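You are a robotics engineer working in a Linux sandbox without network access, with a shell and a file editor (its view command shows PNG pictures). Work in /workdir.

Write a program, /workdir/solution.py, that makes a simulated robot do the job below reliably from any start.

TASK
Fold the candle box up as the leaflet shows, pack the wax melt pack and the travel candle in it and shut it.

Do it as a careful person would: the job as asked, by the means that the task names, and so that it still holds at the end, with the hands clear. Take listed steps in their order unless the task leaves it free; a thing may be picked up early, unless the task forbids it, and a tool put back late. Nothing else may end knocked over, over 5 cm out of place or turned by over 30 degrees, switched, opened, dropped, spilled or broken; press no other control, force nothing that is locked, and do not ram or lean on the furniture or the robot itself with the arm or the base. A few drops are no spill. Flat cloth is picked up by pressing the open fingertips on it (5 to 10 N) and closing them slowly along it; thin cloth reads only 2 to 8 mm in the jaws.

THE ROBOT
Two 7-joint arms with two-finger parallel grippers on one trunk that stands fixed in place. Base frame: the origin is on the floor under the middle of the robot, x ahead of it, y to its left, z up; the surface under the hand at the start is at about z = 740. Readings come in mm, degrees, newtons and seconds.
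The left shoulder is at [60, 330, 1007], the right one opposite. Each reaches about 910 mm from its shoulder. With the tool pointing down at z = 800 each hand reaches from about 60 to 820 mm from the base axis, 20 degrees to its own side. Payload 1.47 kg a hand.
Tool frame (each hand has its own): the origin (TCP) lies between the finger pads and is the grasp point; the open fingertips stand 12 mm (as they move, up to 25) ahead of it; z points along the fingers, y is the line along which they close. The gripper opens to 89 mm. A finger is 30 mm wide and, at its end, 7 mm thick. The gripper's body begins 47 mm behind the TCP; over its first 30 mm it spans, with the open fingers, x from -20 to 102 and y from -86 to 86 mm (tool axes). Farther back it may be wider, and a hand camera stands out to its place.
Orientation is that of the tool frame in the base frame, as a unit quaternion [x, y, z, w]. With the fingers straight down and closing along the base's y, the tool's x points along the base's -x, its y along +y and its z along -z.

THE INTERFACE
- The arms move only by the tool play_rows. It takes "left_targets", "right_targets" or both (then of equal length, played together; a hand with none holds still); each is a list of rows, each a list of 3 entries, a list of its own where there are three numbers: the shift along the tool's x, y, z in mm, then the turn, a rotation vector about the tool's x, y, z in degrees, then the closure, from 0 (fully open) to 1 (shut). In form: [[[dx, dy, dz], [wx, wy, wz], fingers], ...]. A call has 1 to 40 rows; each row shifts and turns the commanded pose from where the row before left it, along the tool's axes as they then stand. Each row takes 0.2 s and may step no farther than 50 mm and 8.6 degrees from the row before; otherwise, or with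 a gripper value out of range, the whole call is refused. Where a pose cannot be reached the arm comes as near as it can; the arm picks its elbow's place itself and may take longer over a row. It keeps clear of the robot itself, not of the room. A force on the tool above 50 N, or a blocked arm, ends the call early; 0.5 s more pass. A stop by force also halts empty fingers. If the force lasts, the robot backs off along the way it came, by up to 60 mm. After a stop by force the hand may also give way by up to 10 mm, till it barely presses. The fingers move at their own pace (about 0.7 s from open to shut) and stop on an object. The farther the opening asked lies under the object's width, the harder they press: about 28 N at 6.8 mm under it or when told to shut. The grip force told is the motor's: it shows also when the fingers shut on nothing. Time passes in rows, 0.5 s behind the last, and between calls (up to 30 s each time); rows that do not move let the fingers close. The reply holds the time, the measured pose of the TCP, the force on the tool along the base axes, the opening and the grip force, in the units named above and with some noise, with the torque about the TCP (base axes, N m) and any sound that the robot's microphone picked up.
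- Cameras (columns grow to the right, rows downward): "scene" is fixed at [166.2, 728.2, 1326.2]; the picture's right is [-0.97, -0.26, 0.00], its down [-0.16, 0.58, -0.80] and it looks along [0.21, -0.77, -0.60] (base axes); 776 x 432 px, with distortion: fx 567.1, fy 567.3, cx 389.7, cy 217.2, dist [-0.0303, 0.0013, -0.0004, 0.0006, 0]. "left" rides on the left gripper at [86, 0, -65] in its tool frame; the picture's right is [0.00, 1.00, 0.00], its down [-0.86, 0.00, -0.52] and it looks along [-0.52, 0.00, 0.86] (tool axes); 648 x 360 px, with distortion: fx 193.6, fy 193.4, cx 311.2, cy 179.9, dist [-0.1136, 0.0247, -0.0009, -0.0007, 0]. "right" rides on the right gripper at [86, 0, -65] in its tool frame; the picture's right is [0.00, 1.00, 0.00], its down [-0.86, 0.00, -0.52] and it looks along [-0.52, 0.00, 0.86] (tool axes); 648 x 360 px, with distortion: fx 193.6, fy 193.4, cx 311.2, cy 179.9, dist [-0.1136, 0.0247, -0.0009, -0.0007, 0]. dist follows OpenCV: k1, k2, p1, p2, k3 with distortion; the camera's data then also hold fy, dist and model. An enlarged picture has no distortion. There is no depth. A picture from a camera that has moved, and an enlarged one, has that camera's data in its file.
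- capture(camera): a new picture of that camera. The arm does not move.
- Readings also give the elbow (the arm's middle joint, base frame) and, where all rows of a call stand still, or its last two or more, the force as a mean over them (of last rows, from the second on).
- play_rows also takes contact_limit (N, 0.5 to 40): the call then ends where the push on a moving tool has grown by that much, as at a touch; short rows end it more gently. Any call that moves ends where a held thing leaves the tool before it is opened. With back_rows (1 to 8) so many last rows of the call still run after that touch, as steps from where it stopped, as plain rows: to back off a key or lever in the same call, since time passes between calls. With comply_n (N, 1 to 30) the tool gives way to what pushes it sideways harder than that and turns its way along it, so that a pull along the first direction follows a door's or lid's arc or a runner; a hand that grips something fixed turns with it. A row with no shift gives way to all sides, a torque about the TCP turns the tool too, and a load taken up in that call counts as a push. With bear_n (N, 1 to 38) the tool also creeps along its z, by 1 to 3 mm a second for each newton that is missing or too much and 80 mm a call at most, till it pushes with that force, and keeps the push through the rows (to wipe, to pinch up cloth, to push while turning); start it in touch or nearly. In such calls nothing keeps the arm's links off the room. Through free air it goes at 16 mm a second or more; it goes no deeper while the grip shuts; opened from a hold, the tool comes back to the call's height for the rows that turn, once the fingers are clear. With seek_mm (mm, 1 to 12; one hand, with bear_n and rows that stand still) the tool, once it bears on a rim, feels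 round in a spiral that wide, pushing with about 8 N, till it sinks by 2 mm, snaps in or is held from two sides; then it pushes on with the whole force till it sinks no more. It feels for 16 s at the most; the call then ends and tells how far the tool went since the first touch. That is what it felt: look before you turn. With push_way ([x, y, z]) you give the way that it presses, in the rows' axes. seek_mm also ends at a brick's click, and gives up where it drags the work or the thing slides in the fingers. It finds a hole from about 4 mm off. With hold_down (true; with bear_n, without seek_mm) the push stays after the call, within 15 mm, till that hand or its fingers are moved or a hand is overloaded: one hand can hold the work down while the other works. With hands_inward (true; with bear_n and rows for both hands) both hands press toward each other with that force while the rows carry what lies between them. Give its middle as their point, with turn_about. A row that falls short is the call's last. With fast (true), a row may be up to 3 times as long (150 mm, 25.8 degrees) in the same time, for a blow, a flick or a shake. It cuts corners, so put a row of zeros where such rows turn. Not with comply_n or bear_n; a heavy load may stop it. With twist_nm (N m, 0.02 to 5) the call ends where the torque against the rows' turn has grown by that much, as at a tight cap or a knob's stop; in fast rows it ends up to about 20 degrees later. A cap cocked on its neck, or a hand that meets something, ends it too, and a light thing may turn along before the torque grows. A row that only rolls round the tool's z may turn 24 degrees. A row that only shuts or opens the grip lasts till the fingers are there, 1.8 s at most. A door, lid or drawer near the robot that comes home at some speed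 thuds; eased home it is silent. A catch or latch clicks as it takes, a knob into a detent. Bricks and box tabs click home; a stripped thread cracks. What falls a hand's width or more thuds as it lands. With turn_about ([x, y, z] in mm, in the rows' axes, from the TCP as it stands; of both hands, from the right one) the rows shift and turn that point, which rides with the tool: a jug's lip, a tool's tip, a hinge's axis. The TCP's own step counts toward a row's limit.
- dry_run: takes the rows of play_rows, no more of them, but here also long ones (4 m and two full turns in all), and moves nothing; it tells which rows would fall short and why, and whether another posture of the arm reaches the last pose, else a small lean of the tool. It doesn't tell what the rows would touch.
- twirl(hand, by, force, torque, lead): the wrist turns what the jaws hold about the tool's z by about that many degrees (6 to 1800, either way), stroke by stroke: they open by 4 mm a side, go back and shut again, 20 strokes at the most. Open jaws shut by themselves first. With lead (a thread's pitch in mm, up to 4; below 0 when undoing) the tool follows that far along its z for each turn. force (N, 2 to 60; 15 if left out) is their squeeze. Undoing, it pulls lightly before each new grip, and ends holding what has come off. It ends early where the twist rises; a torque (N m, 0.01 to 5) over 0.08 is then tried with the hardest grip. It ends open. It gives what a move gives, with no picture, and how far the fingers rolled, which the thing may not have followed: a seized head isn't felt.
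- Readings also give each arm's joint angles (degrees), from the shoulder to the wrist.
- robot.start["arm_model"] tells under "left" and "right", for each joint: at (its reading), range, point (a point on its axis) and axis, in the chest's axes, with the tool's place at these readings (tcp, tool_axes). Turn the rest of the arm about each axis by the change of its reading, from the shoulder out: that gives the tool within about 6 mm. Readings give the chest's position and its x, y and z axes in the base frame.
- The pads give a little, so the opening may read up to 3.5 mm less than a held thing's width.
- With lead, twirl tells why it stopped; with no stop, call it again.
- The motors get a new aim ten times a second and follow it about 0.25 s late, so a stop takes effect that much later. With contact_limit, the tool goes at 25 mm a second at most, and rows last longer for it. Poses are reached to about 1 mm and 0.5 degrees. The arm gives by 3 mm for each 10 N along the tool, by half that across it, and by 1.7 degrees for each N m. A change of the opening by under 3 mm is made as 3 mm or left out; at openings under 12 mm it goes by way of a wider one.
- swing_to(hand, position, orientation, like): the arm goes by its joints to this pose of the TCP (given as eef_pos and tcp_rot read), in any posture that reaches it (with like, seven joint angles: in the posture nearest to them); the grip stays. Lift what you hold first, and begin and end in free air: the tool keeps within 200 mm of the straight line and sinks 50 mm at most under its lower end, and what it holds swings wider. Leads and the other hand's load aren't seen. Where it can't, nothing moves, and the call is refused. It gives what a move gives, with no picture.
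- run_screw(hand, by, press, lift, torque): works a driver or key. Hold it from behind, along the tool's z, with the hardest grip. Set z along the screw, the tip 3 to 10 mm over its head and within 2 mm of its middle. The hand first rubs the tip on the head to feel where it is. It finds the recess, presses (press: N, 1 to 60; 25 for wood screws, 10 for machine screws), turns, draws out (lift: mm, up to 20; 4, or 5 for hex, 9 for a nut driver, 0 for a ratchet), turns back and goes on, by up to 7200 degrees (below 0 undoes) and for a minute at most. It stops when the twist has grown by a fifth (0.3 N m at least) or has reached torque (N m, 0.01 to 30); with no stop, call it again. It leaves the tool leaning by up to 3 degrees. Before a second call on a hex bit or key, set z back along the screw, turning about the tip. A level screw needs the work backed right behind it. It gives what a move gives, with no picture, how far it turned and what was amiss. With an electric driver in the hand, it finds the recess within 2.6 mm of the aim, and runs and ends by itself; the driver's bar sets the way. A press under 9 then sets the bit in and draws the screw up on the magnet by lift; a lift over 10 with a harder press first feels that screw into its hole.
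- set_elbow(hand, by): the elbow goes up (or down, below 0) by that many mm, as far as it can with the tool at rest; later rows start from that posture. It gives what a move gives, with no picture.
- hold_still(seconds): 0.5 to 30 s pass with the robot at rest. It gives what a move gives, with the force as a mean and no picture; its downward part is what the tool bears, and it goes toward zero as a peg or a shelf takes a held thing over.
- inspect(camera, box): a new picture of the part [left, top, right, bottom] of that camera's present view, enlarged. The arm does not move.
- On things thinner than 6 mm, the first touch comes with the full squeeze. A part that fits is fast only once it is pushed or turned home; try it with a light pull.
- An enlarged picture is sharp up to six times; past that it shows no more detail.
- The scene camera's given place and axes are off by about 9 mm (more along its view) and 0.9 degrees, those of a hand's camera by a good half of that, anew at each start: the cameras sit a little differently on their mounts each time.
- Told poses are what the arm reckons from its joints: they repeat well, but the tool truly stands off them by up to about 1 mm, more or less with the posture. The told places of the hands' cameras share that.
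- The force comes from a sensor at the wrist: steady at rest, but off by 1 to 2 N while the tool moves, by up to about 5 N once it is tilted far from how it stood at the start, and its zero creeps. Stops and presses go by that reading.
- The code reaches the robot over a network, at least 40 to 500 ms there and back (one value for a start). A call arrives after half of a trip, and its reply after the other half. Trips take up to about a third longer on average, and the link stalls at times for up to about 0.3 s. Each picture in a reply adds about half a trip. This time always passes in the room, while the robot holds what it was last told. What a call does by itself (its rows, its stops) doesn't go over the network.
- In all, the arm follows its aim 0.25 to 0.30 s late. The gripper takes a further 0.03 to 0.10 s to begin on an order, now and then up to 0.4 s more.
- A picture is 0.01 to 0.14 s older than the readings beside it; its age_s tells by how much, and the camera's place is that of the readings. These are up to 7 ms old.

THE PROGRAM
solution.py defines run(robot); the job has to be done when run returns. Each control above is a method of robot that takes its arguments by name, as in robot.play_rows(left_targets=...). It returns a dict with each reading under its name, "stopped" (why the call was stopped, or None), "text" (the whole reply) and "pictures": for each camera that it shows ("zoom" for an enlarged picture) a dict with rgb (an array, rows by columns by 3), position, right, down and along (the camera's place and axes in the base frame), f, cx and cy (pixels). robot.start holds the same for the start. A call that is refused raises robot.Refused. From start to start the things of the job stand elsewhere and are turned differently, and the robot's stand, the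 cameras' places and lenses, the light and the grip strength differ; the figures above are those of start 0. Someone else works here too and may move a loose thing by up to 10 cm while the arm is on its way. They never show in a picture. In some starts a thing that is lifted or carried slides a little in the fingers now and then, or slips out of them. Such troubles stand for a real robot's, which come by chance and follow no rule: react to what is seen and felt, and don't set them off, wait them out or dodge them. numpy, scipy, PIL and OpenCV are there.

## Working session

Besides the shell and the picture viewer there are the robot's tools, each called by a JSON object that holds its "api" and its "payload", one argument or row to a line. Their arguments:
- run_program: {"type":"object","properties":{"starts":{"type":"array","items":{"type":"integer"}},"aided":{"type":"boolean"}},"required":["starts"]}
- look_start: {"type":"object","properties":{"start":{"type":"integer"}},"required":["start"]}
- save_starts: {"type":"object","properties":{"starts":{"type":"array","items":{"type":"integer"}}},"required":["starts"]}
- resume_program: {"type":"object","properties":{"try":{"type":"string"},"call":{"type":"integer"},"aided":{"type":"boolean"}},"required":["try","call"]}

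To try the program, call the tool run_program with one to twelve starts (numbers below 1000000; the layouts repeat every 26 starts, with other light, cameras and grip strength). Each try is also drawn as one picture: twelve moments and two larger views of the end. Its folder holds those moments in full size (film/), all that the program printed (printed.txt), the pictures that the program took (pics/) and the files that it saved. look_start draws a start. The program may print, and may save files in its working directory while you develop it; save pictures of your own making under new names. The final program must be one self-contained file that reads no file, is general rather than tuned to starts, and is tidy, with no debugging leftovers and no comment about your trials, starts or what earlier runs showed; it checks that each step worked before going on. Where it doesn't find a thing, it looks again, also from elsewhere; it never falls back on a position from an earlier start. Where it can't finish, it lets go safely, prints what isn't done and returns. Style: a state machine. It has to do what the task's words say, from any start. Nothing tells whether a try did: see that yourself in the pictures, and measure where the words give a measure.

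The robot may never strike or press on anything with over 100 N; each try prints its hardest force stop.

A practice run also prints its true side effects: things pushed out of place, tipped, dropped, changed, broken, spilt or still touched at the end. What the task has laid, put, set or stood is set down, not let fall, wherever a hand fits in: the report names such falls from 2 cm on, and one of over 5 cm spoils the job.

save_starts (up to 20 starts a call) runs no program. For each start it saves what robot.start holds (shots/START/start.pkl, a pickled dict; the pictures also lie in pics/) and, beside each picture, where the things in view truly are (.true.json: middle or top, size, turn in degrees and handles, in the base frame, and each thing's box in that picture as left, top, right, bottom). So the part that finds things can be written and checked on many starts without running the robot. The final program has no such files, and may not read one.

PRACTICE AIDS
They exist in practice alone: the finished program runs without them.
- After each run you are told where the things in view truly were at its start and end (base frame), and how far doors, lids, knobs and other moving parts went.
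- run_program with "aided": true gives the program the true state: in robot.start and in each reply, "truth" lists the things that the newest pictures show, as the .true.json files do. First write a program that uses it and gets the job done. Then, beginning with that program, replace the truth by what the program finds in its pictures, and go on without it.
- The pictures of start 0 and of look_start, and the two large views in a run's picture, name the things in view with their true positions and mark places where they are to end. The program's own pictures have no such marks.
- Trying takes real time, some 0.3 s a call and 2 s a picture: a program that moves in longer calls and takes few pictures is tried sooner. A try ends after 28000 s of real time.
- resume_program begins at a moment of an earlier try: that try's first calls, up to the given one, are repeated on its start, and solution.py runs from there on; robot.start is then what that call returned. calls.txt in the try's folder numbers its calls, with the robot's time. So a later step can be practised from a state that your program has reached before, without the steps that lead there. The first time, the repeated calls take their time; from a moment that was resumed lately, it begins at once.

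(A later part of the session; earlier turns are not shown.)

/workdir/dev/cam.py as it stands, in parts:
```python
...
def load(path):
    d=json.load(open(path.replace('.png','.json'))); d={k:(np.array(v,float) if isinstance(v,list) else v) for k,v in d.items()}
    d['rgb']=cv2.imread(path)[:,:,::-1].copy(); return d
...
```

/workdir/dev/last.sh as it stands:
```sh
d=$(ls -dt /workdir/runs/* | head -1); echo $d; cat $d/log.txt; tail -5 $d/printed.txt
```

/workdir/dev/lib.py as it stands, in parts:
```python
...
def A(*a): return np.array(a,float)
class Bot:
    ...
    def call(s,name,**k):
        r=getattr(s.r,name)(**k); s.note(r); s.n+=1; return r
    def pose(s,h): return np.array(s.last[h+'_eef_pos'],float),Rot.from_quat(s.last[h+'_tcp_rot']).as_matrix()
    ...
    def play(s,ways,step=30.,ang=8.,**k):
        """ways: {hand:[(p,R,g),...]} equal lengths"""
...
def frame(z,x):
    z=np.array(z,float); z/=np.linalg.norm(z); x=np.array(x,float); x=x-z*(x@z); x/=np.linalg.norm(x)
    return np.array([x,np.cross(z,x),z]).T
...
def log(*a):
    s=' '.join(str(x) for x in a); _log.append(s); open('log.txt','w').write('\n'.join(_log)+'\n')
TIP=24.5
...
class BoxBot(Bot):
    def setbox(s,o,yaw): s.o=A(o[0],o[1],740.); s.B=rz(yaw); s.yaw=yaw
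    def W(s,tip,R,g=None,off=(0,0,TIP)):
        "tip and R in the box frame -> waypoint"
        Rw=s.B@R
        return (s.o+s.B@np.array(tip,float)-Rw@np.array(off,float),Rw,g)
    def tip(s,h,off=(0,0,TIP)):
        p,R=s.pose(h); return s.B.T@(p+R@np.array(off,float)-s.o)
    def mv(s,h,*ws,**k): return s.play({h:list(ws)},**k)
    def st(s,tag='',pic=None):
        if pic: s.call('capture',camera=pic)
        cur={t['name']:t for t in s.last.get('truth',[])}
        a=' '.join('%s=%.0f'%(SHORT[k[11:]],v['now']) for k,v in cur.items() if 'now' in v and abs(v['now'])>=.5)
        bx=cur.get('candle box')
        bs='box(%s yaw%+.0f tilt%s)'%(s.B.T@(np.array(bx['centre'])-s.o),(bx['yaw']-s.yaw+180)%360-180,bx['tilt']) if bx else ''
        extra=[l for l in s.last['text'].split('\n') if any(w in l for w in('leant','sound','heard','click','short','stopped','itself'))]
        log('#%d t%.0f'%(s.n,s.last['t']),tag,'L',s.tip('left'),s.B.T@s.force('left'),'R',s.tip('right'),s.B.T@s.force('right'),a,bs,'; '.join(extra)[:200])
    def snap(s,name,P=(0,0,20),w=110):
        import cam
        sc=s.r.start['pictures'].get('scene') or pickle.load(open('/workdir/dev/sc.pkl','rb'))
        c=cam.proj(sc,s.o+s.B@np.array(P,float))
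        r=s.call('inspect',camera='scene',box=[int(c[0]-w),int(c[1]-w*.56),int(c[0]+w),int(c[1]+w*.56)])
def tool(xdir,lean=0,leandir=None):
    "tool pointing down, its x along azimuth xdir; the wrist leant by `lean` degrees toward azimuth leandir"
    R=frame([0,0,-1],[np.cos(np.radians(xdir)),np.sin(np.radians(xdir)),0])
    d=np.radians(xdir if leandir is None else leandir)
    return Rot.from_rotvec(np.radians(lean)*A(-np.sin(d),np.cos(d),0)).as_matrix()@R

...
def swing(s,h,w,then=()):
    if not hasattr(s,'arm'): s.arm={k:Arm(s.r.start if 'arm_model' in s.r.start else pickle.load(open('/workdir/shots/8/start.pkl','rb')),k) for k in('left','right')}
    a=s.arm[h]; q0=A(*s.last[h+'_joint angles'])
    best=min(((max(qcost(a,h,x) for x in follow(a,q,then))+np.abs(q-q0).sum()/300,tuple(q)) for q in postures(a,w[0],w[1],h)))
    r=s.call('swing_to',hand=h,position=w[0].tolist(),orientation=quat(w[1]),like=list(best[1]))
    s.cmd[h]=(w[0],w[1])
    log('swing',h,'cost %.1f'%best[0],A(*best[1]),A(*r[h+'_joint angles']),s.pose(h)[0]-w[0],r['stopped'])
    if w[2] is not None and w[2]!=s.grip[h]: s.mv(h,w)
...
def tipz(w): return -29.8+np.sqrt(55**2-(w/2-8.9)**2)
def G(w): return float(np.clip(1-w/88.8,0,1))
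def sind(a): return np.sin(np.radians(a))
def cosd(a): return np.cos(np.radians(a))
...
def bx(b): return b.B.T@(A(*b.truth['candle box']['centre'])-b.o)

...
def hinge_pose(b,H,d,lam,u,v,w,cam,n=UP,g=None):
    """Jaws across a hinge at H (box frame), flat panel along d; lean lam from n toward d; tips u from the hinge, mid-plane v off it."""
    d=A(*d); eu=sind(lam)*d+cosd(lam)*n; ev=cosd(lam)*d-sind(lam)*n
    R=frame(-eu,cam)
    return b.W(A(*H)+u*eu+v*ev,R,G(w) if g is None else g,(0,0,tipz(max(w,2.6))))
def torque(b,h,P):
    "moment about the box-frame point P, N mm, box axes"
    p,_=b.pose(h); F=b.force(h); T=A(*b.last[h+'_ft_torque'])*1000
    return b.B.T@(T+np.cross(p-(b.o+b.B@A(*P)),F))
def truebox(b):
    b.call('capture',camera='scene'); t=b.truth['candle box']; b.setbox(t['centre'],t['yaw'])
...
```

View /workdir/runs/015_start8/film.png

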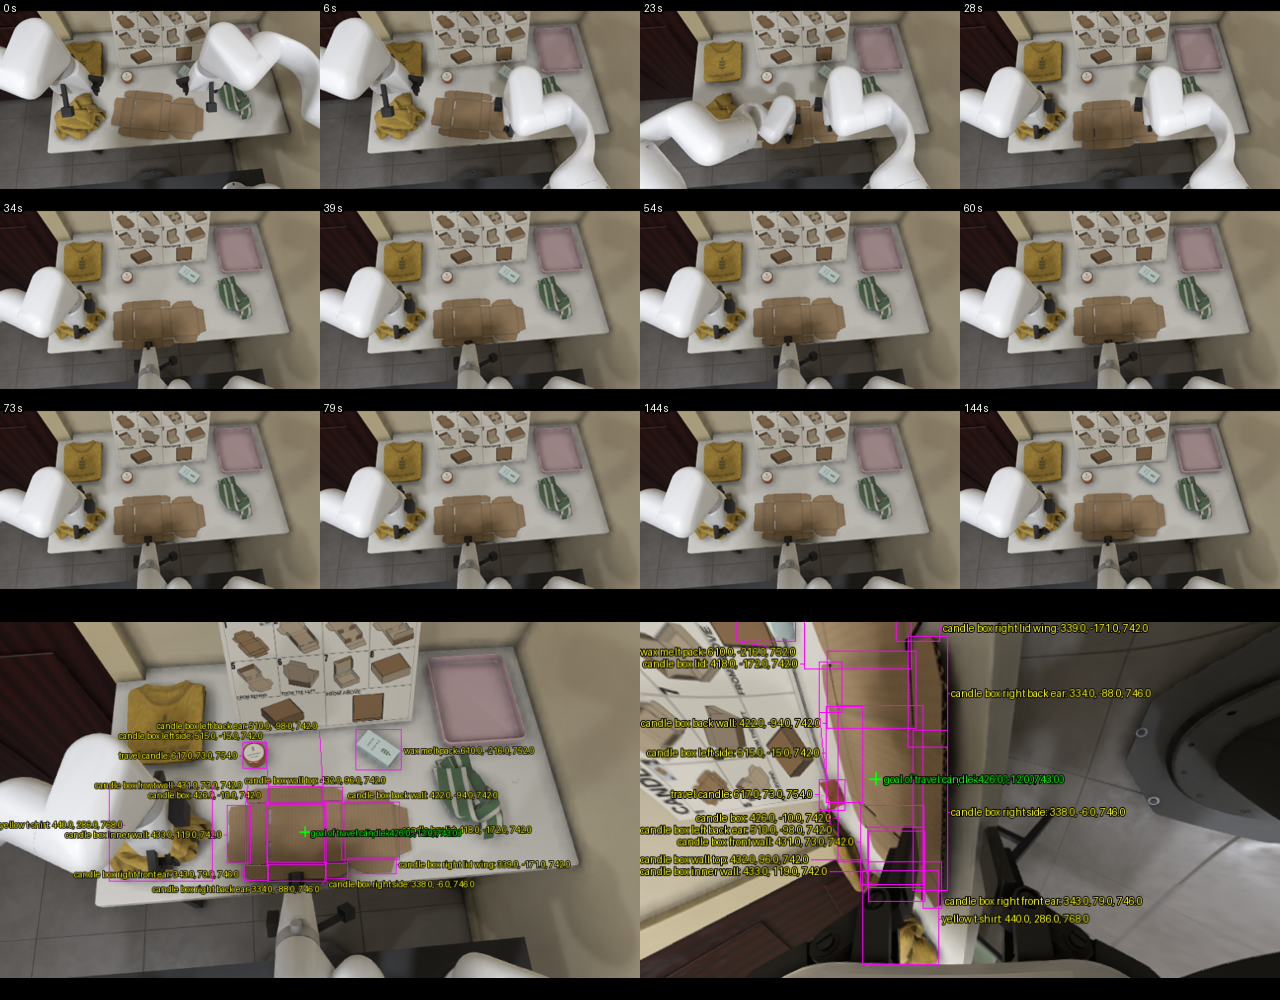

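```bash
cd /workdir
cat > solution.py <<'EOF'
import sys; sys.path.insert(0,'/workdir/dev')
from lib import *
def run(robot):
    b=BoxBot(robot); b.setbox([436,-4.3],169.6)
    R0=tool(-90); off=(0,0,12); h='left'
    b.swing('left',b.W([0,-60,200],R0,0),[b.W([60,0,20],R0,1)])
    b.mv(h,b.W([0,0,14],R0,0,off)); b.mv(h,b.W([0,0,0],R0,0,off),contact_limit=3,step=2); b.st('touch')
    z=b.tip(h,off)[2]
    x=0
    for f,dx,step in((8,30,8),(8,-30,2),(4,30,8),(4,-30,2),(16,30,8),(16,-30,2)):
        still=(*b.cmd[h],0)
        b.mv(h,*[still]*8,bear_n=f,hold_down=True); b.st('f%g'%f); b0=bx(b)[0]; t0=b.tip(h)[0]
        x+=dx; z=b.tip(h,off)[2]
        b.mv(h,b.W([x,0,z],R0,0,off),bear_n=f,step=step,hold_down=True); b.st('  step%g box %.1f tip %.1f'%(step,bx(b)[0]-b0,b.tip(h)[0]-t0))
    b.mv(h,b.W([x,0,20],R0,0,off)); truebox(b)
    # shut fingers
    x=0
    b.mv(h,b.W([0,0,14],R0,1),b.W([0,0,14],R0,1)); b.mv(h,b.W([0,0,0],R0,1),contact_limit=3,step=2); b.st('touch')
    for f,dx,step in((8,30,8),(8,-30,2),(16,30,8),(16,-30,2)):
        still=(*b.cmd[h],1)
        b.mv(h,*[still]*8,bear_n=f,hold_down=True); b.st('f%g'%f); b0=bx(b)[0]; t0=b.tip(h)[0]
        x+=dx; z=b.tip(h)[2]
        b.mv(h,b.W([x,0,z],R0,1),bear_n=f,step=step,hold_down=True); b.st('  step%g box %.1f tip %.1f'%(step,bx(b)[0]-b0,b.tip(h)[0]-t0))
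    b.mv(h,b.W([x,0,20],R0,1)); truebox(b)
    # half open
    x=0; g=G(50); off=(0,0,tipz(50))
    b.mv(h,b.W([0,0,14],R0,g,off),b.W([0,0,14],R0,g,off)); b.mv(h,b.W([0,0,0],R0,g,off),contact_limit=3,step=2); b.st('touch')
    for f,dx,step in((8,30,8),(8,-30,2)):
        still=(*b.cmd[h],g)
        b.mv(h,*[still]*8,bear_n=f,hold_down=True); b.st('f%g'%f); b0=bx(b)[0]; t0=b.tip(h)[0]
        x+=dx; z=b.tip(h,off)[2]
        b.mv(h,b.W([x,0,z],R0,g,off),bear_n=f,step=step,hold_down=True); b.st('  step%g box %.1f tip %.1f'%(step,bx(b)[0]-b0,b.tip(h)[0]-t0))
    b.mv(h,b.W([x,0,40],R0,g,off))
EOF
```

```text
(no output)
```

{"api": "run_program", "payload": {
  "starts": [8]
}}

```text
start 8: the program crashed; ended at 14 s after 4 calls; force stops 0; side effects: candle box is still touched; picture: runs/016_start8/film.png
truly, at the start (base frame, mm): candle box middle [436.0, -4.0, 741.0], turned 170.0 degrees; wax melt pack middle [610.0, -216.0, 752.0], turned 137.0 degrees; candle box inside top [436.0, -6.0, 743.0], turned 170.0 degrees; travel candle middle [617.0, 73.0, 754.0], turned -82.0 degrees; candle box lid middle [407.0, -164.0, 741.0], turned to -0.0 degrees (shut 90.0, open 0.0); candle box lid flap middle [393.0, -237.0, 741.0], turned to 0.0 degrees (shut 90.0, open 0.0); candle box left lid wing middle [484.0, -181.0, 741.0], turned to 0.0 degrees (shut 90.0, open 0.0); candle box right lid wing middle [329.0, -152.0, 741.0], turned to 0.0 degrees (shut 90.0, open 0.0); candle box back wall middle [421.0, -87.0, 741.0], turned to -0.0 degrees (shut 90.0, open 0.0); candle box left back ear middle [508.0, -102.0, 741.0], turned to 0.0 degrees (shut 90.0, open 0.0); yellow t-shirt middle [440.0, 286.0, 768.0], its own corners (two of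 the hem, then the upper outer ends) [[377.0, 304.0, 742.0], [406.0, 217.0, 742.0], [436.0, 190.0, 741.0], [396.0, 368.0, 741.0]], the middle of its top edge [540.0, 265.0, 742.0], 20% lying open; candle box right back ear middle [334.0, -70.0, 741.0], turned to 0.0 degrees (shut 90.0, open 0.0); candle box inner wall middle [459.0, 123.0, 741.0], turned to 0.0 degrees (shut 90.0, open 0.0); candle box wall top middle [455.0, 101.0, 741.0], turned to 0.0 degrees (shut 90.0, open 0.0); candle box right front ear middle [364.0, 95.0, 741.0], turned to -0.0 degrees (shut 90.0, open 0.0); candle box front wall middle [451.0, 78.0, 741.0], turned to -0.0 degrees (shut 90.0, open 0.0)
truly, at the end (base frame, mm): candle box middle [436.0, -5.0, 741.0], turned 170.0 degrees; wax melt pack middle [610.0, -216.0, 752.0], turned 137.0 degrees; candle box inside top [436.0, -6.0, 743.0], turned 170.0 degrees; travel candle middle [617.0, 73.0, 754.0], turned -82.0 degrees; candle box back wall middle [421.0, -87.0, 741.0], turned to 0.0 degrees (shut 90.0, open 0.0); candle box front wall middle [452.0, 78.0, 742.0], turned to 0.0 degrees (shut 90.0, open 0.0); candle box left side middle [524.0, -21.0, 742.0], turned to 0.0 degrees (shut 90.0, open 0.0); candle box right side middle [349.0, 11.0, 742.0], turned to 0.0 degrees (shut 90.0, open 0.0); candle box wall top middle [456.0, 100.0, 742.0], turned to -0.0 degrees (shut 90.0, open 0.0); candle box left back ear middle [508.0, -102.0, 742.0], turned to 0.0 degrees (shut 90.0, open 0.0); candle box right back ear middle [334.0, -70.0, 742.0], turned to 0.0 degrees (shut 90.0, open 0.0); candle box left front ear middle [539.0, 63.0, 742.0], turned to 0.0 degrees (shut 90.0, open 0.0); candle box right front ear middle [365.0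, 95.0, 742.0], turned to -0.0 degrees (shut 90.0, open 0.0); candle box inner wall middle [460.0, 122.0, 742.0], turned to -0.0 degrees (shut 90.0, open 0.0); candle box lid middle [407.0, -164.0, 742.0], turned to 0.0 degrees (shut 90.0, open 0.0); candle box left lid wing middle [484.0, -181.0, 742.0], turned to 0.0 degrees (shut 90.0, open 0.0)
truly, parts that move: candle box lid turns from 90 (shut) to 0 (open) degrees: -0 at the start, -0 to -0 on the way, 0 at the end; candle box lid flap turns from 90 (shut) to 0 (open) degrees: 0 at the start, 0 to 0 on the way, 0 at the end; candle box left lid wing turns from 90 (shut) to 0 (open) degrees: 0 at the start, 0 to 0 on the way, 0 at the end; candle box right lid wing turns from 90 (shut) to 0 (open) degrees: 0 at the start, 0 to 0 on the way, 0 at the end; candle box back wall turns from 90 (shut) to 0 (open) degrees: -0 at the start, -0 to -0 on the way, 0 at the end; candle box left back ear turns from 90 (shut) to 0 (open) degrees: 0 at the start, 0 to 0 on the way, 0 at the end; candle box right back ear turns from 90 (shut) to 0 (open) degrees: 0 at the start, 0 to 0 on the way, 0 at the end; candle box inner wall turns from 90 (shut) to 0 (open) degrees: 0 at the start, 0 to 0 on the way, -0 at the end
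Traceback (most recent call last):
  File "solution.py", line 12, in run
    b.mv(h,*[still]*8,bear_n=f,hold_down=True); b.st('f%g'%f); b0=bx(b)[0]; t0=b.tip(h)[0]
                                                                  ~~^^^
  File "/workdir/dev/lib.py", line 167, in bx
    def bx(b): return b.B.T@(A(*b.truth['candle box']['centre'])-b.o)
                                ~~~~~~~^^^^^^^^^^^^^^
KeyError: 'candle box'
```

{"api": "run_program", "payload": {
  "starts": [8],
  "aided": true
}}

```text
start 8: the program ran to its end; ended at 89 s after 36 calls; force stops 0; side effects: none; picture: runs/017_start8/film.png
truly, at the start (base frame, mm): candle box middle [436.0, -4.0, 741.0], turned 170.0 degrees; wax melt pack middle [610.0, -216.0, 752.0], turned 137.0 degrees; candle box inside top [436.0, -6.0, 743.0], turned 170.0 degrees; travel candle middle [617.0, 73.0, 754.0], turned -82.0 degrees; candle box lid middle [407.0, -164.0, 741.0], turned to -0.0 degrees (shut 90.0, open 0.0); candle box lid flap middle [393.0, -237.0, 741.0], turned to 0.0 degrees (shut 90.0, open 0.0); candle box left lid wing middle [484.0, -181.0, 741.0], turned to 0.0 degrees (shut 90.0, open 0.0); candle box right lid wing middle [329.0, -152.0, 741.0], turned to 0.0 degrees (shut 90.0, open 0.0); candle box back wall middle [421.0, -87.0, 741.0], turned to -0.0 degrees (shut 90.0, open 0.0); candle box left back ear middle [508.0, -102.0, 741.0], turned to 0.0 degrees (shut 90.0, open 0.0); yellow t-shirt middle [440.0, 286.0, 768.0], its own corners (two of the hem, then the upper outer ends) [[377.0, 304.0, 742.0], [406.0, 217.0, 742.0], [436.0, 190.0, 741.0], [396.0, 368.0, 741.0]], the middle of its top edge [540.0, 265.0, 742.0], 20% lying open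; candle box right back ear middle [334.0, -70.0, 741.0], turned to 0.0 degrees (shut 90.0, open 0.0); candle box inner wall middle [459.0, 123.0, 741.0], turned to 0.0 degrees (shut 90.0, open 0.0); candle box wall top middle [455.0, 101.0, 741.0], turned to 0.0 degrees (shut 90.0, open 0.0); candle box right front ear middle [364.0, 95.0, 741.0], turned to -0.0 degrees (shut 90.0, open 0.0); candle box front wall middle [451.0, 78.0, 741.0], turned to -0.0 degrees (shut 90.0, open 0.0)
truly, at the end (base frame, mm): candle box middle [424.0, -13.0, 742.0], turned 173.0 degrees; wax melt pack middle [610.0, -216.0, 752.0], turned 137.0 degrees; candle box inside top [424.0, -14.0, 743.0], turned 173.0 degrees; travel candle middle [617.0, 73.0, 754.0], turned -82.0 degrees; candle box front wall middle [434.0, 71.0, 742.0], turned to 0.0 degrees (shut 90.0, open 0.0); candle box right side middle [336.0, -2.0, 742.0], turned to 0.0 degrees (shut 90.0, open 0.0); candle box left side middle [512.0, -23.0, 742.0], turned to 0.0 degrees (shut 90.0, open 0.0); candle box back wall middle [414.0, -96.0, 741.0], turned to -0.0 degrees (shut 90.0, open 0.0); candle box wall top middle [437.0, 93.0, 742.0], turned to -0.0 degrees (shut 90.0, open 0.0); candle box right front ear middle [347.0, 83.0, 742.0], turned to 0.0 degrees (shut 90.0, open 0.0); candle box left front ear middle [522.0, 61.0, 742.0], turned to 0.0 degrees (shut 90.0, open 0.0); candle box inner wall middle [440.0, 116.0, 742.0], turned to -0.0 degrees (shut 90.0, open 0.0); candle box right back ear middle [326.0, -84.0, 742.0], turned to 0.0 degrees (shut 90.0, open 0.0); candle box left back ear middle [502.0, -106.0, 742.0], turned to 0.0 degrees (shut 90.0, open 0.0); candle box lid middle [404.0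, -174.0, 741.0], turned to 0.0 degrees (shut 90.0, open 0.0); candle box right lid wing middle [326.0, -166.0, 742.0], turned to 0.0 degrees (shut 90.0, open 0.0)
truly, parts that move: candle box lid turns from 90 (shut) to 0 (open) degrees: -0 at the start, -0 to -0 on the way, 0 at the end; candle box lid flap turns from 90 (shut) to 0 (open) degrees: 0 at the start, 0 to 0 on the way, 0 at the end; candle box left lid wing turns from 90 (shut) to 0 (open) degrees: 0 at the start, 0 to 0 on the way, 0 at the end; candle box right lid wing turns from 90 (shut) to 0 (open) degrees: 0 at the start, 0 to 0 on the way, 0 at the end; candle box back wall turns from 90 (shut) to 0 (open) degrees: -0 at the start, -0 to -0 on the way, -0 at the end; candle box left back ear turns from 90 (shut) to 0 (open) degrees: 0 at the start, 0 to 0 on the way, 0 at the end; candle box right back ear turns from 90 (shut) to 0 (open) degrees: 0 at the start, 0 to 0 on the way, 0 at the end; candle box inner wall turns from 90 (shut) to 0 (open) degrees: 0 at the start, 0 to 0 on the way, -0 at the end
```

```bash
cd /workdir; sh dev/last.sh | sed 's/ R \[[^]]*\] \[[^]]*\]//' | cut -c1-150
```

```text
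/workdir/runs/017_start8
swing left cost 1.1 [ 39.3   1.2  -3.8 116.    0.1  62.8 115. ] [ 32.9   1.4   2.7 115.7  -0.3  63.1 115.3] [ 0.2 -0.2  0.1] None
#3 t11 touch L [-0.1  0.1 -9.4] [-0.   0.1  0.5]  box([ 0.1 -0.3  1. ] yaw+0 tilt0) stopped in row 7 (left hand): the force on the tool changed by as 
#4 t14 f8 L [-0.6  0.4 -9.7] [ 3.1 -1.7  8.2]  box([-0.1  0.7  1. ] yaw+0 tilt0) 
#5 t16   step8 box 18.2 tip 27.1 L [ 26.5   0.6 -10.3] [-2.5  0.   5.8]  box([18.1  1.   1. ] yaw+1 tilt0) 
#6 t18 f8 L [ 26.8   0.7 -10.5] [-1.3 -0.6  8. ]  box([18.1  1.   1. ] yaw+1 tilt0) 
#7 t22   step2 box -17.4 tip -22.5 L [  4.3   1.  -10.3] [2.8 0.5 6.1]  box([0.7 1.9 1. ] yaw+1 tilt0) 
#8 t24 f4 L [  4.4   1.  -10. ] [0.9 0.9 3.9]  box([0.7 1.9 1. ] yaw+1 tilt0) 
#9 t26   step8 box 14.5 tip 22.9 L [27.3 -1.2 -9.8] [-1.4  0.3  3.9]  box([15.2  0.4  1. ] yaw+1 tilt0) 
#10 t29 f4 L [28.9 -1.6 -9.7] [-0.4 -0.6  3.9]  box([16.2  0.6  1. ] yaw+1 tilt0) 
#11 t33   step2 box -18.6 tip -27.3 L [ 1.5  1.  -9.5] [ 1.8 -0.1  4.4]  box([-2.5  2.3  1. ] yaw+1 tilt0) 
#12 t36 f16 L [  0.3   1.  -10.1] [ 4.5 -1.8 16.1]  box([-2.5  2.3  1. ] yaw+1 tilt0) 
#13 t37   step8 box 15.1 tip 21.9 L [ 22.2   0.9 -10.9] [-5.3 -1.7 13.5]  box([12.7  3.   1. ] yaw+2 tilt0) 
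#14 t40 f16 L [ 22.4   1.  -11.1] [-4.1 -2.3 16.9]  box([12.7  3.   1. ] yaw+2 tilt0) 
#15 t44   step2 box -7.2 tip -13.5 L [  8.8   0.9 -11.1] [ 7.3 -0.8 16.8]  box([5.4 3.7 1. ] yaw+1 tilt0) 
#19 t50 touch L [-0.5 -0.2  2.7] [0.1 0.3 0.6]  box([-0.2  1.   2. ] yaw+0 tilt0) stopped in row 7 (left hand): the force on the tool changed by as mu
#20 t52 f8 L [-1.1  0.2  2.5] [ 2.9 -2.5  9.7]  box([-0.2  1.   1. ] yaw+0 tilt0) 
#21 t54   step8 box 22.2 tip 27.6 L [26.6  0.8  2.7] [-2.6 -0.9  9.4]  box([22.   1.5  1. ] yaw+2 tilt0) 
#22 t57 f8 L [27.3  0.5  2.6] [-2.5 -0.8  8.4]  box([22.   1.5  1. ] yaw+2 tilt0) 
#23 t61   step2 box -19.4 tip -23.5 L [3.8 0.8 2.6] [3.2 0.5 7.1]  box([2.7 2.4 1. ] yaw+1 tilt0) 
#24 t63 f16 L [2.6 1.4 2.3] [ 6.8 -2.2 17.2]  box([1.7 2.3 1. ] yaw+2 tilt0) 
#25 t65   step8 box 16.3 tip 18.7 L [21.3  0.2  2.4] [-6.6 -0.4 15. ]  box([17.9  1.8  1. ] yaw+2 tilt0) 
#26 t68 f16 L [21.5  0.3  2.4] [-6.3 -0.6 15.5]  box([18.9  2.   1. ] yaw+2 tilt0) 
#27 t71   step2 box -11.3 tip -11.9 L [9.6 1.3 2.5] [ 6.7 -0.4 16.7]  box([7.6 3.2 1. ] yaw+2 tilt0) 
#31 t76 touch L [-0.3 -3.5  1.3] [-0.   0.3  0.5]  box([-0.1  1.   2. ] yaw+0 tilt0) stopped in row 4 (left hand): the force on the tool changed by as
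#32 t79 f8 L [-0.7 -3.3  0.9] [ 2.1 -1.9  8.3]  box([-0.1  1.   1. ] yaw+0 tilt0) 
#33 t80   step8 box 15.8 tip 27.5 L [26.8  0.8  1. ] [-2.1 -0.8  6.6]  box([15.6  3.9  1. ] yaw+1 tilt0) 
#34 t83 f8 L [27.   0.7  0.9] [-1.  -0.8  7.9]  box([15.6  3.9  1. ] yaw+1 tilt0) 
#35 t87   step2 box -17.4 tip -24.4 L [2.6 1.8 0.9] [2.6 0.5 7.3]  box([-1.7  5.8  1. ] yaw+0 tilt0) 
```

```bash
cd /workdir; cat >> dev/lib.py <<'EOF'

def drag(b,h,o,yaw,R0,at=(0,0),depth=3.):
    off=(0,0,12)
    b.mv(h,b.W([*at,20],R0,0,off)); b.mv(h,b.W([*at,2.6-depth],R0,0,off),step=4); b.st('pressed')
    b.setbox(o,yaw); end=b.W([*at,2.6-depth],R0,0,off)
    b.mv(h,end,end,step=8,ang=2); b.st('dragged')
    b.mv(h,b.W([*at,20],R0,0,off),step=8); b.st('up')
EOF
cat > solution.py <<'EOF'
import sys; sys.path.insert(0,'/workdir/dev')
from lib import *
def run(robot):
    b=BoxBot(robot); b.setbox([436,-4.3],169.6)
    R0=tool(-90); E=300
    H=(-69,25,1.3); d=(-1,0,0); cam=(0,1,0)
    P=lambda lam,u,v,w,**k: hinge_pose(b,H,d,lam,u,v,w,cam,**k)
    b.swing('left',b.W([0,-60,200],R0,0),[b.W([150,-40,0],R0,1)])
    drag(b,'left',[436,-4.3],190,R0); truebox(b)
    for i in range(3):
        drag(b,'left',[E+69,-4.3],180,R0); truebox(b)
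        if abs(b.o[0]-E-69)<1.5 and abs(b.yaw%360-180)<1.5: break
    b.mv('left',b.W([97,-40,25],R0,1),b.W([97,-40,4],R0,1))
    for z in (0,-2,-4): b.mv('left',b.W([97,-40,z],R0,1),step=2); b.st('tip%g'%z)
    t=b.truth['candle box left side']; zc=t['centre'][2]-740; tau=np.degrees(np.arcsin((zc-1.3)/158)); log('tau',tau,t)
    h='right'
    b.swing(h,b.W([-140,100,150],tool(90),G(30)),[P(45,10,0,28),P(-45,10,0,28)])
    Hh=A(69-138*cosd(tau),25,1.3+138*sind(tau)); dd=A(-cosd(tau),0,sind(tau)); nn=A(sind(tau),0,cosd(tau))
    lam=40; eu=A(-sind(lam),0,cosd(lam)); ev=A(-cosd(lam),0,-sind(lam)); R=frame(-eu,cam)
    def S(s,z,w): return b.W(Hh+s*dd+z*nn+ev*w/2,R,G(w),(0,0,TIP))
    b.mv(h,S(50,60,32),S(50,5,32)); b.st('out')
    b.mv(h,S(8,5,32),step=10); b.st('in'); b.snap('a',(-69,0,10),70)
    edge=Hh+39.5*dd
    low=Hh+8*dd+5*nn+ev*32
    shift=(edge-low)@ev+1.3
    for w in (24,16,8,2.6):
        g=G(w) if w>3 else 1
        wp=b.W(low+ev*(shift-w/2),R,g,(0,0,TIP))
        b.play({h:[wp,wp],'left':[b.W([97,-40,-4+(32-w)/3],R0,1)]*2}); b.st('w%g %.1f'%(w,b.last[h+'_grip_width']))
    u=39.5-(edge-low)@eu; log('u',u)
    b.mv('left',b.W([97,-40,60],R0,1),b.W([60,-220,200],R0,1)); b.st('left away'); b.snap('a',(-69,0,10),70)
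    H=b.tip(h)-u*eu; log('H',H); H[2]=2
    def rot(a0,a1,u=u):
        b.mv(h,*[P(90-a,u,0,2.6,g=1) for a in np.linspace(a0,a1,int(abs(a1-a0)/5)+1)]); b.st('rot%g M=%s'%(a1,torque(b,h,H)))
    def free(a):
        b.mv(h,*[P(90-a,u,0,30)]*3); b.st(' open')
        b.call('hold_still',seconds=5); b.st(' 5s')
        b.mv(h,*[P(90-a,u,0,2.6,g=1)]*4); b.st(' shut M=%s'%torque(b,h,H))
    rot(50,50); rot(50,70); rot(70,90); rot(90,80); rot(80,70); free(70)
    rot(70,90); rot(90,105); rot(105,85); free(85)
    rot(85,120); rot(120,95); free(95)
    b.mv(h,*[P(-5,u,0,30)]*3); b.call('hold_still',seconds=30); b.st('30s');b.call('hold_still',seconds=30); b.st('60s')
EOF
```

```text
(no output)
```

{"api": "run_program", "payload": {
  "starts": [8],
  "aided": true
}}

```text
start 8: the program ran to its end; ended at 181 s after 58 calls; force stops 0; side effects: none; picture: runs/018_start8/film.png
truly, at the start (base frame, mm): candle box middle [436.0, -4.0, 741.0], turned 170.0 degrees; wax melt pack middle [610.0, -216.0, 752.0], turned 137.0 degrees; candle box inside top [436.0, -6.0, 743.0], turned 170.0 degrees; travel candle middle [617.0, 73.0, 754.0], turned -82.0 degrees; candle box lid middle [407.0, -164.0, 741.0], turned to -0.0 degrees (shut 90.0, open 0.0); candle box lid flap middle [393.0, -237.0, 741.0], turned to 0.0 degrees (shut 90.0, open 0.0); candle box left lid wing middle [484.0, -181.0, 741.0], turned to 0.0 degrees (shut 90.0, open 0.0); candle box right lid wing middle [329.0, -152.0, 741.0], turned to 0.0 degrees (shut 90.0, open 0.0); candle box back wall middle [421.0, -87.0, 741.0], turned to -0.0 degrees (shut 90.0, open 0.0); candle box left back ear middle [508.0, -102.0, 741.0], turned to 0.0 degrees (shut 90.0, open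 0.0); yellow t-shirt middle [440.0, 286.0, 768.0], its own corners (two of the hem, then the upper outer ends) [[377.0, 304.0, 742.0], [406.0, 217.0, 742.0], [436.0, 190.0, 741.0], [396.0, 368.0, 741.0]], the middle of its top edge [540.0, 265.0, 742.0], 20% lying open; candle box right back ear middle [334.0, -70.0, 741.0], turned to 0.0 degrees (shut 90.0, open 0.0); candle box inner wall middle [459.0, 123.0, 741.0], turned to 0.0 degrees (shut 90.0, open 0.0); candle box wall top middle [455.0, 101.0, 741.0], turned to 0.0 degrees (shut 90.0, open 0.0); candle box right front ear middle [364.0, 95.0, 741.0], turned to -0.0 degrees (shut 90.0, open 0.0); candle box front wall middle [451.0, 78.0, 741.0], turned to -0.0 degrees (shut 90.0, open 0.0)
truly, at the end (base frame, mm): candle box middle [347.0, -5.0, 742.0], turned -180.0 degrees; wax melt pack middle [610.0, -216.0, 752.0], turned 137.0 degrees; candle box inside top [347.0, -6.0, 743.0], turned -180.0 degrees; travel candle middle [617.0, 73.0, 754.0], turned -82.0 degrees; candle box left side middle [435.0, -4.0, 747.0], turned to 17.2 degrees (shut 90.0, open 0.0); candle box left back ear middle [435.0, -87.0, 747.0], turned to 0.0 degrees (shut 90.0, open 0.0); candle box left front ear middle [434.0, 81.0, 747.0], turned to -0.0 degrees (shut 90.0, open 0.0); candle box back wall middle [347.0, -88.0, 742.0], turned to 0.0 degrees (shut 90.0, open 0.0); candle box left lid wing middle [426.0, -169.0, 742.0], turned to 0.0 degrees (shut 90.0, open 0.0); candle box front wall middle [347.0, 79.0, 742.0], turned to 0.1 degrees (shut 90.0, open 0.0); candle box wall top middle [346.0, 102.0, 742.0], turned to 0.0 degrees (shut 90.0, open 0.0); candle box lid middle [347.0, -167.0, 742.0], turned to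 -0.0 degrees (shut 90.0, open 0.0); candle box inner wall middle [346.0, 125.0, 742.0], turned to -0.0 degrees (shut 90.0, open 0.0); candle box right side middle [258.0, -5.0, 741.0], turned to -1.2 degrees (shut 90.0, open 0.0); candle box right back ear middle [259.0, -88.0, 741.0], turned to 0.0 degrees (shut 90.0, open 0.0); candle box right front ear middle [258.0, 80.0, 741.0], turned to 0.0 degrees (shut 90.0, open 0.0)
truly, parts that move: candle box lid turns from 90 (shut) to 0 (open) degrees: -0 at the start, -0 to -0 on the way, -0 at the end; candle box lid flap turns from 90 (shut) to 0 (open) degrees: 0 at the start, 0 to 0 on the way, 0 at the end; candle box left lid wing turns from 90 (shut) to 0 (open) degrees: 0 at the start, 0 to 0 on the way, 0 at the end; candle box right lid wing turns from 90 (shut) to 0 (open) degrees: 0 at the start, 0 to 0 on the way, 0 at the end; candle box back wall turns from 90 (shut) to 0 (open) degrees: -0 at the start, -0.2 to -0 on the way, 0 at the end; candle box left back ear turns from 90 (shut) to 0 (open) degrees: 0 at the start, 0 to 0 on the way, 0 at the end; candle box right back ear turns from 90 (shut) to 0 (open) degrees: 0 at the start, 0 to 0 on the way, 0 at the end; candle box inner wall turns from 90 (shut) to 0 (open) degrees: 0 at the start, 0 to 0 on the way, -0 at the end
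```

```bash
cd /workdir; sh dev/last.sh | sed -E '/pressed|dragged|up L|tip/ s/ R \[[^]]*\] \[[^]]*\]//; /pressed|dragged|up L|tip/! s/ L \[[^]]*\] \[[^]]*\]//' | cut -c1-190
```

```text
/workdir/runs/018_start8
swing left cost 1.1 [ 39.3   1.2  -3.8 116.    0.1  62.8 115. ] [ 35.    1.4   0.5 115.7  -0.2  63.  114.9] [ 0.5 -0.2 -0.3] None
#3 t11 pressed L [-0.3  0.5 -9.4] [ 2.1 -1.2  5.6]  box([ 0.1 -0.3  1. ] yaw+0 tilt0) 
#4 t14 dragged L [-0.9  1.7 -9.6] [-0.3  0.2  5.4]  box([0.1 0.7 1. ] yaw-20 tilt0) 
#5 t16 up L [0.2 0.  7.3] [-0.1 -0.1 -0.3]  box([0.1 0.7 2. ] yaw-20 tilt0) 
#8 t20 pressed L [-0.7  0.2 -9.6] [ 2. -1.  6.]  box([0. 0. 1.] yaw+0 tilt0) 
#9 t23 dragged L [-2.4  0.9 -9.8] [-2.1  0.5  4.6]  box([-25.    0.7   1. ] yaw-1 tilt0) 
#10 t25 up L [-0.6  0.   7.5] [ 0.2  0.3 -0.3]  box([-25.   -0.3   1. ] yaw-1 tilt0) 
#13 t29 pressed L [-0.9  0.3 -9.6] [ 1.4 -1.6  6.2]  box([-0.  1.  1.] yaw+0 tilt0) 
#14 t31 dragged L [ -2.5   1.3 -10. ] [-1.8 -0.3  5. ]  box([-11.    1.7   1. ] yaw+0 tilt0) 
#15 t32 up L [-0.5  0.5  7.5] [0.2 0.2 0.3]  box([-10.    1.7   2. ] yaw+0 tilt0) 
#18 t36 pressed L [-0.8  0.4 -9.4] [ 1.4 -1.7  5.9]  box([0. 0. 1.] yaw+0 tilt0) 
#19 t38 dragged L [-2.5  1.4 -9.6] [-1.6 -0.1  4.5]  box([-5.   0.7  1. ] yaw+0 tilt0) 
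#20 t40 up L [-0.8 -0.2  7.7] [0.2 0.2 0. ]  box([-5.   0.7  1. ] yaw+0 tilt0) 
#23 t44 tip0 L [ 97.2 -40.2   0.3] [ 0.9 -0.1  1.4] RS=-1 box([ 1. -0.  9.] yaw+0 tilt6) 
#24 t45 tip-2 L [ 97.  -40.3  -1.2] [0.3 0.4 1.4] RS=-1 box([ 2. -0. 15.] yaw+0 tilt10) 
#25 t46 tip-4 L [ 96.9 -40.1  -3.6] [0.  0.1 1.3] RS=-1 box([ 5. -0. 25.] yaw+0 tilt18) 
tau 18.71651946024056 {'name': 'candle box left side', 'centre': [454.0, -5.0, 792.0], 'moves': 'turns', 'axis': [0.01, -1.0, 0.0], 'pivot': [435.0, -5.0, 786.0], 'now': 0.0, 'shut_open': [9
swing right cost 8.8 [ 55.4  11.5 -30.8 113.7   7.   56.7 111.3] [ 55.   11.6 -30.2 113.5   6.8  56.7 111.7] [ 0.2  0.1 -0.2] None
#28 t57 out R [-120.6   24.5   56.7] [-0.4 -0.4  0.2] RS=-1 box([ 4. -0. 24.] yaw+0 tilt18) 
#29 t59 in R [-79.5  25.5  42.7] [0. 0. 0.] RS=-1 box([ 4. -0. 24.] yaw+0 tilt18) 
#31 t61 w24 24.1 R [-74.9  25.3  46.9] [ 0.   0.1 -0.2] RS=-1 box([10. -0. 21.] yaw+1 tilt17) 
#32 t62 w16 16.1 R [-78.2  25.3  43.7] [-0.  -0.1  0. ] RS=-1 box([13. -0. 19.] yaw+1 tilt16) 
#33 t64 w8 8.4 R [-81.   25.   41.2] [ 0.1  0.1 -0.1] RS=-1 box([16. -0. 17.] yaw+0 tilt15) 
#34 t65 w2.6 6.3 R [-83.   25.3  39.8] [ 0.3 -0.   1. ] LS=11 RS=-1 box([14. -0. 14.] yaw+0 tilt12) 
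u 15.176193340274853
#35 t68 left away R [-82.9  25.2  39.7] [0.4 0.2 1. ] LS=12 RS=-1 box([14. -0. 14.] yaw+0 tilt12) 
H [-73.1  25.2  28.1]
#37 t70 rot50 M=[ -64.7 -180.9    2.8] R [-82.6  25.   14.4] [ 0.6 -0.5  1.2] LS=23 RS=-1 box([16. -0.  2.] yaw+0 tilt1) 
#38 t72 rot70 M=[ -15.  -236.4   35. ] R [-77.8  24.9  18.5] [-1.1 -0.4  3.6] LS=36 RS=-1 box([18. -1.  1.] yaw+0 tilt0) 
#39 t74 rot90 M=[-102.2 -374.5   -1.8] R [-74.8  24.7  22.4] [-3.5  0.2  7.6] LS=42 RS=-1 box([20. -1.  1.] yaw+0 tilt0) 
#40 t76 rot80 M=[  42.1 -187.1  -21.3] R [-75.4  25.2  18.9] [-0.3  0.2  3.9] LS=34 RS=-1 box([23. -1.  1.] yaw+0 tilt0) 
#41 t77 rot70 M=[ -63.1 -122.3  -11.3] R [-77.2  25.6  17.2] [0.1 0.1 1.9] LS=30 RS=-1 box([22. -0.  1.] yaw+0 tilt0) 
#42 t79  open R [-78.   25.5  16.3] [-0.1  0.1  0. ] LS=18 RS=-1 box([24. -0.  2.] yaw+0 tilt0) 
#43 t85  5s R [-78.   25.4  16.4] [0. 0. 0.] LS=18 RS=-1 box([24. -0.  2.] yaw+0 tilt0) 
#44 t87  shut M=[20. -0. 10.] R [-78.   25.4  16.4] [0. 0. 0.] LS=18 RS=-1 box([27. -0.  2.] yaw+0 tilt0) 
#45 t89 rot90 M=[ 57.8   0.  -10. ] R [-72.8  25.7  17. ] [-0.  -0.2 -0.2] LS=18 RS=-1 box([28. -0.  2.] yaw+0 tilt0) 
#46 t91 rot105 M=[ 23.8 -33.8 -11.1] R [-68.7  25.3  16.1] [-0.1 -0.1  0. ] LS=18 RS=-1 box([28. -0.  2.] yaw+0 tilt0) 
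#47 t93 rot85 M=[ 10.  -38.1  -0. ] R [-73.5  25.2  16.7] [-0.2  0.  -0.1] LS=18 RS=-1 box([28. -0.  2.] yaw+0 tilt0) 
#48 t95  open R [-73.5  25.4  16.6] [-0.1  0.1 -0.1] LS=18 RS=-1 box([28. -0.  2.] yaw+0 tilt0) 
#49 t101  5s R [-73.5  25.4  16.6] [-0.2  0.   0. ] LS=18 RS=-1 box([28. -0.  2.] yaw+0 tilt0) 
#50 t103  shut M=[ 10. -38.   0.] R [-73.4  25.4  16.6] [-0.2  0.  -0.1] LS=18 RS=-1 box([28. -0.  2.] yaw+0 tilt0) 
#51 t105 rot120 M=[ 6.6 31.1 -4.2] R [-64.2  25.2  13.8] [ 0.4 -0.2  0.1] LS=18 RS=-1 box([28. -0.  2.] yaw+0 tilt0) 
#52 t108 rot95 M=[ 10.  -37.5   0. ] R [-71.2  25.2  15.2] [-0.2  0.   0. ] LS=18 RS=-1 box([28. -0.  2.] yaw+0 tilt0) 
#53 t109  open R [-71.4  25.3  16.4] [-0.3  0.1  0. ] LS=17 RS=-1 box([27. -0.  2.] yaw+0 tilt0) 
#54 t115  5s R [-71.4  25.3  16.5] [-0.4  0.1 -0.2] LS=17 RS=-1 box([27. -0.  2.] yaw+0 tilt0) 
#55 t117  shut M=[-13.9 -61.3   0.4] R [-71.4  25.3  16.5] [-0.3  0.1 -0.1] LS=17 RS=-1 box([27. -0.  2.] yaw+0 tilt0) 
#57 t150 30s R [-71.4  25.3  16.4] [-0.2  0.1 -0.1] LS=17 RS=-1 box([27. -0.  2.] yaw+0 tilt0) 
#58 t181 60s R [-71.4  25.3  16.4] [-0.2  0.2  0.1] LS=17 RS=-1 box([27. -0.  2.] yaw+0 tilt0) 
```

```bash
cd /workdir
python3 - <<'EOF'
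import json,pickle,numpy as np
tp=pickle.load(open('/workdir/dev/trueposes.pkl','rb'))
for s in range(26):
    T={}
    for c in('scene','left','right'):
        for t in json.load(open(f'/workdir/shots/{s}/pics/000_{c}.true.json'))['things']: T[t['name']]=t
    g=lambda n:(T[n]['centre'][:2] if n in T else None)
    ts=g('yellow t-shirt'); o,yaw=tp[s]
    print(s,'ts',ts,'blank %.0f %.0f %.0f'%(o[0],o[1],yaw),'candle',g('travel candle'),'wax',g('wax melt pack'),T.get('wax melt pack',{}).get('yaw'),'leaf',g('box leaflet'))
EOF
cat > solution.py <<'EOF'
import sys; sys.path.insert(0,'/workdir/dev')
from lib import *
def run(robot):
    b=BoxBot(robot); b.setbox([0,0],0)
    for h,y0 in(('right',100),('right',-50),('left',100),('left',-50)):
        o='left' if h=='right' else 'right'
        b.swing(o,b.W([450,350 if o=='left' else -250,300],tool(180),1))
        for xd in (180,0,90,-90):
            res=[]
            try: b.swing(h,b.W([330,y0,150],tool(xd,15,180),1),[b.W([180,y0,-15],tool(xd,25,180),1)])
            except Exception as e: log(h,y0,xd,'no swing',str(e)[:80]); continue
            p0,R0=b.pose(h)
            for al in (0,15,25,35):
                rows=[]; p,R=p0,R0
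                xs=list(range(330,120,-10))
                for x in xs:
                    q,Q,_=b.W([x,y0,-15 if x<300 else 50],tool(xd,al,180),1)
                    rows.append([(R.T@(q-p)).tolist(),Rot.from_matrix(R.T@Q).as_rotvec(degrees=True).tolist(),1]); p,R=q,Q
                r=robot.dry_run(**{h+'_targets':rows})
                import re
                m=re.search(r'row (\d+)([^;\n]*)',r['text'])
                res.append('%d:%s'%(al,('%d %s'%(xs[int(m.group(1))-1],m.group(2)[-22:]) if m else 'ok')))
                if m and not hasattr(b,'shown'): b.shown=1; log(r['text'][:600])
            log('RES',h,y0,xd,res)
EOF
```

```text
0 ts None blank 325 135 -172 candle [535.0, 172.0] wax [508.0, -74.0] -130.0 leaf [688.0, 72.0]
1 ts [390.0, 436.0] blank 428 170 177 candle [565.0, 193.0] wax [539.0, -69.0] -20.0 leaf None
2 ts [390.0, 336.0] blank 404 38 15 candle [553.0, 74.0] wax [552.0, -231.0] 91.0 leaf None
3 ts [440.0, 286.0] blank 426 49 174 candle [607.0, 34.0] wax [608.0, -228.0] -159.0 leaf None
4 ts [440.0, 436.0] blank 485 121 -2 candle [623.0, 176.0] wax [605.0, -100.0] 6.0 leaf None
5 ts [390.0, 386.0] blank 420 140 -152 candle [591.0, 170.0] wax [593.0, -189.0] -172.0 leaf None
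6 ts [440.0, 286.0] blank 455 -68 144 candle [613.0, 71.0] wax [618.0, -197.0] 29.0 leaf None
7 ts [340.0, 436.0] blank 319 143 -166 candle [517.0, 217.0] wax [522.0, -33.0] 166.0 leaf [691.0, 42.0]
8 ts [440.0, 286.0] blank 436 -4 170 candle [617.0, 73.0] wax [610.0, -216.0] 137.0 leaf None
9 ts None blank 362 -7 165 candle [579.0, 110.0] wax [560.0, -187.0] 152.0 leaf [745.0, -69.0]
10 ts [390.0, 436.0] blank 365 159 -149 candle [575.0, 211.0] wax [567.0, -112.0] 60.0 leaf None
11 ts None blank 427 68 -176 candle [569.0, 170.0] wax [583.0, -178.0] -92.0 leaf None
12 ts [340.0, 436.0] blank 351 173 -172 candle [520.0, 173.0] wax [539.0, -82.0] 172.0 leaf [697.0, 63.0]
13 ts [340.0, 436.0] blank 384 93 174 candle [548.0, 204.0] wax [532.0, -108.0] 26.0 leaf None
14 ts [440.0, 436.0] blank 449 88 -168 candle [626.0, 176.0] wax [625.0, -105.0] -19.0 leaf None
15 ts [440.0, 336.0] blank 452 96 164 candle [629.0, 148.0] wax [588.0, -181.0] -165.0 leaf None
16 ts [490.0, 386.0] blank 500 71 168 candle [683.0, 164.0] wax [688.0, -126.0] 0.0 leaf None
17 ts None blank 496 76 166 candle [679.0, 178.0] wax [678.0, -72.0] 152.0 leaf None
18 ts [390.0, 436.0] blank 400 144 157 candle [568.0, 206.0] wax [543.0, -49.0] 14.0 leaf None
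19 ts [340.0, 386.0] blank 326 112 -146 candle [533.0, 144.0] wax [523.0, -121.0] -86.0 leaf [693.0, 10.0]
20 ts None blank 422 12 5 candle [589.0, 127.0] wax [611.0, -189.0] -74.0 leaf None
21 ts [440.0, 336.0] blank 457 13 164 candle [610.0, 94.0] wax [615.0, -222.0] -176.0 leaf None
22 ts None blank 498 96 147 candle [621.0, 241.0] wax [613.0, -71.0] 13.0 leaf None
23 ts [390.0, 336.0] blank 359 74 172 candle [558.0, 89.0] wax [555.0, -207.0] 23.0 leaf None
24 ts [490.0, 436.0] blank 554 69 148 candle [676.0, 212.0] wax [642.0, -103.0] -30.0 leaf None
25 ts [390.0, 336.0] blank 381 40 19 candle [567.0, 142.0] wax [552.0, -136.0] -45.0 leaf None
```

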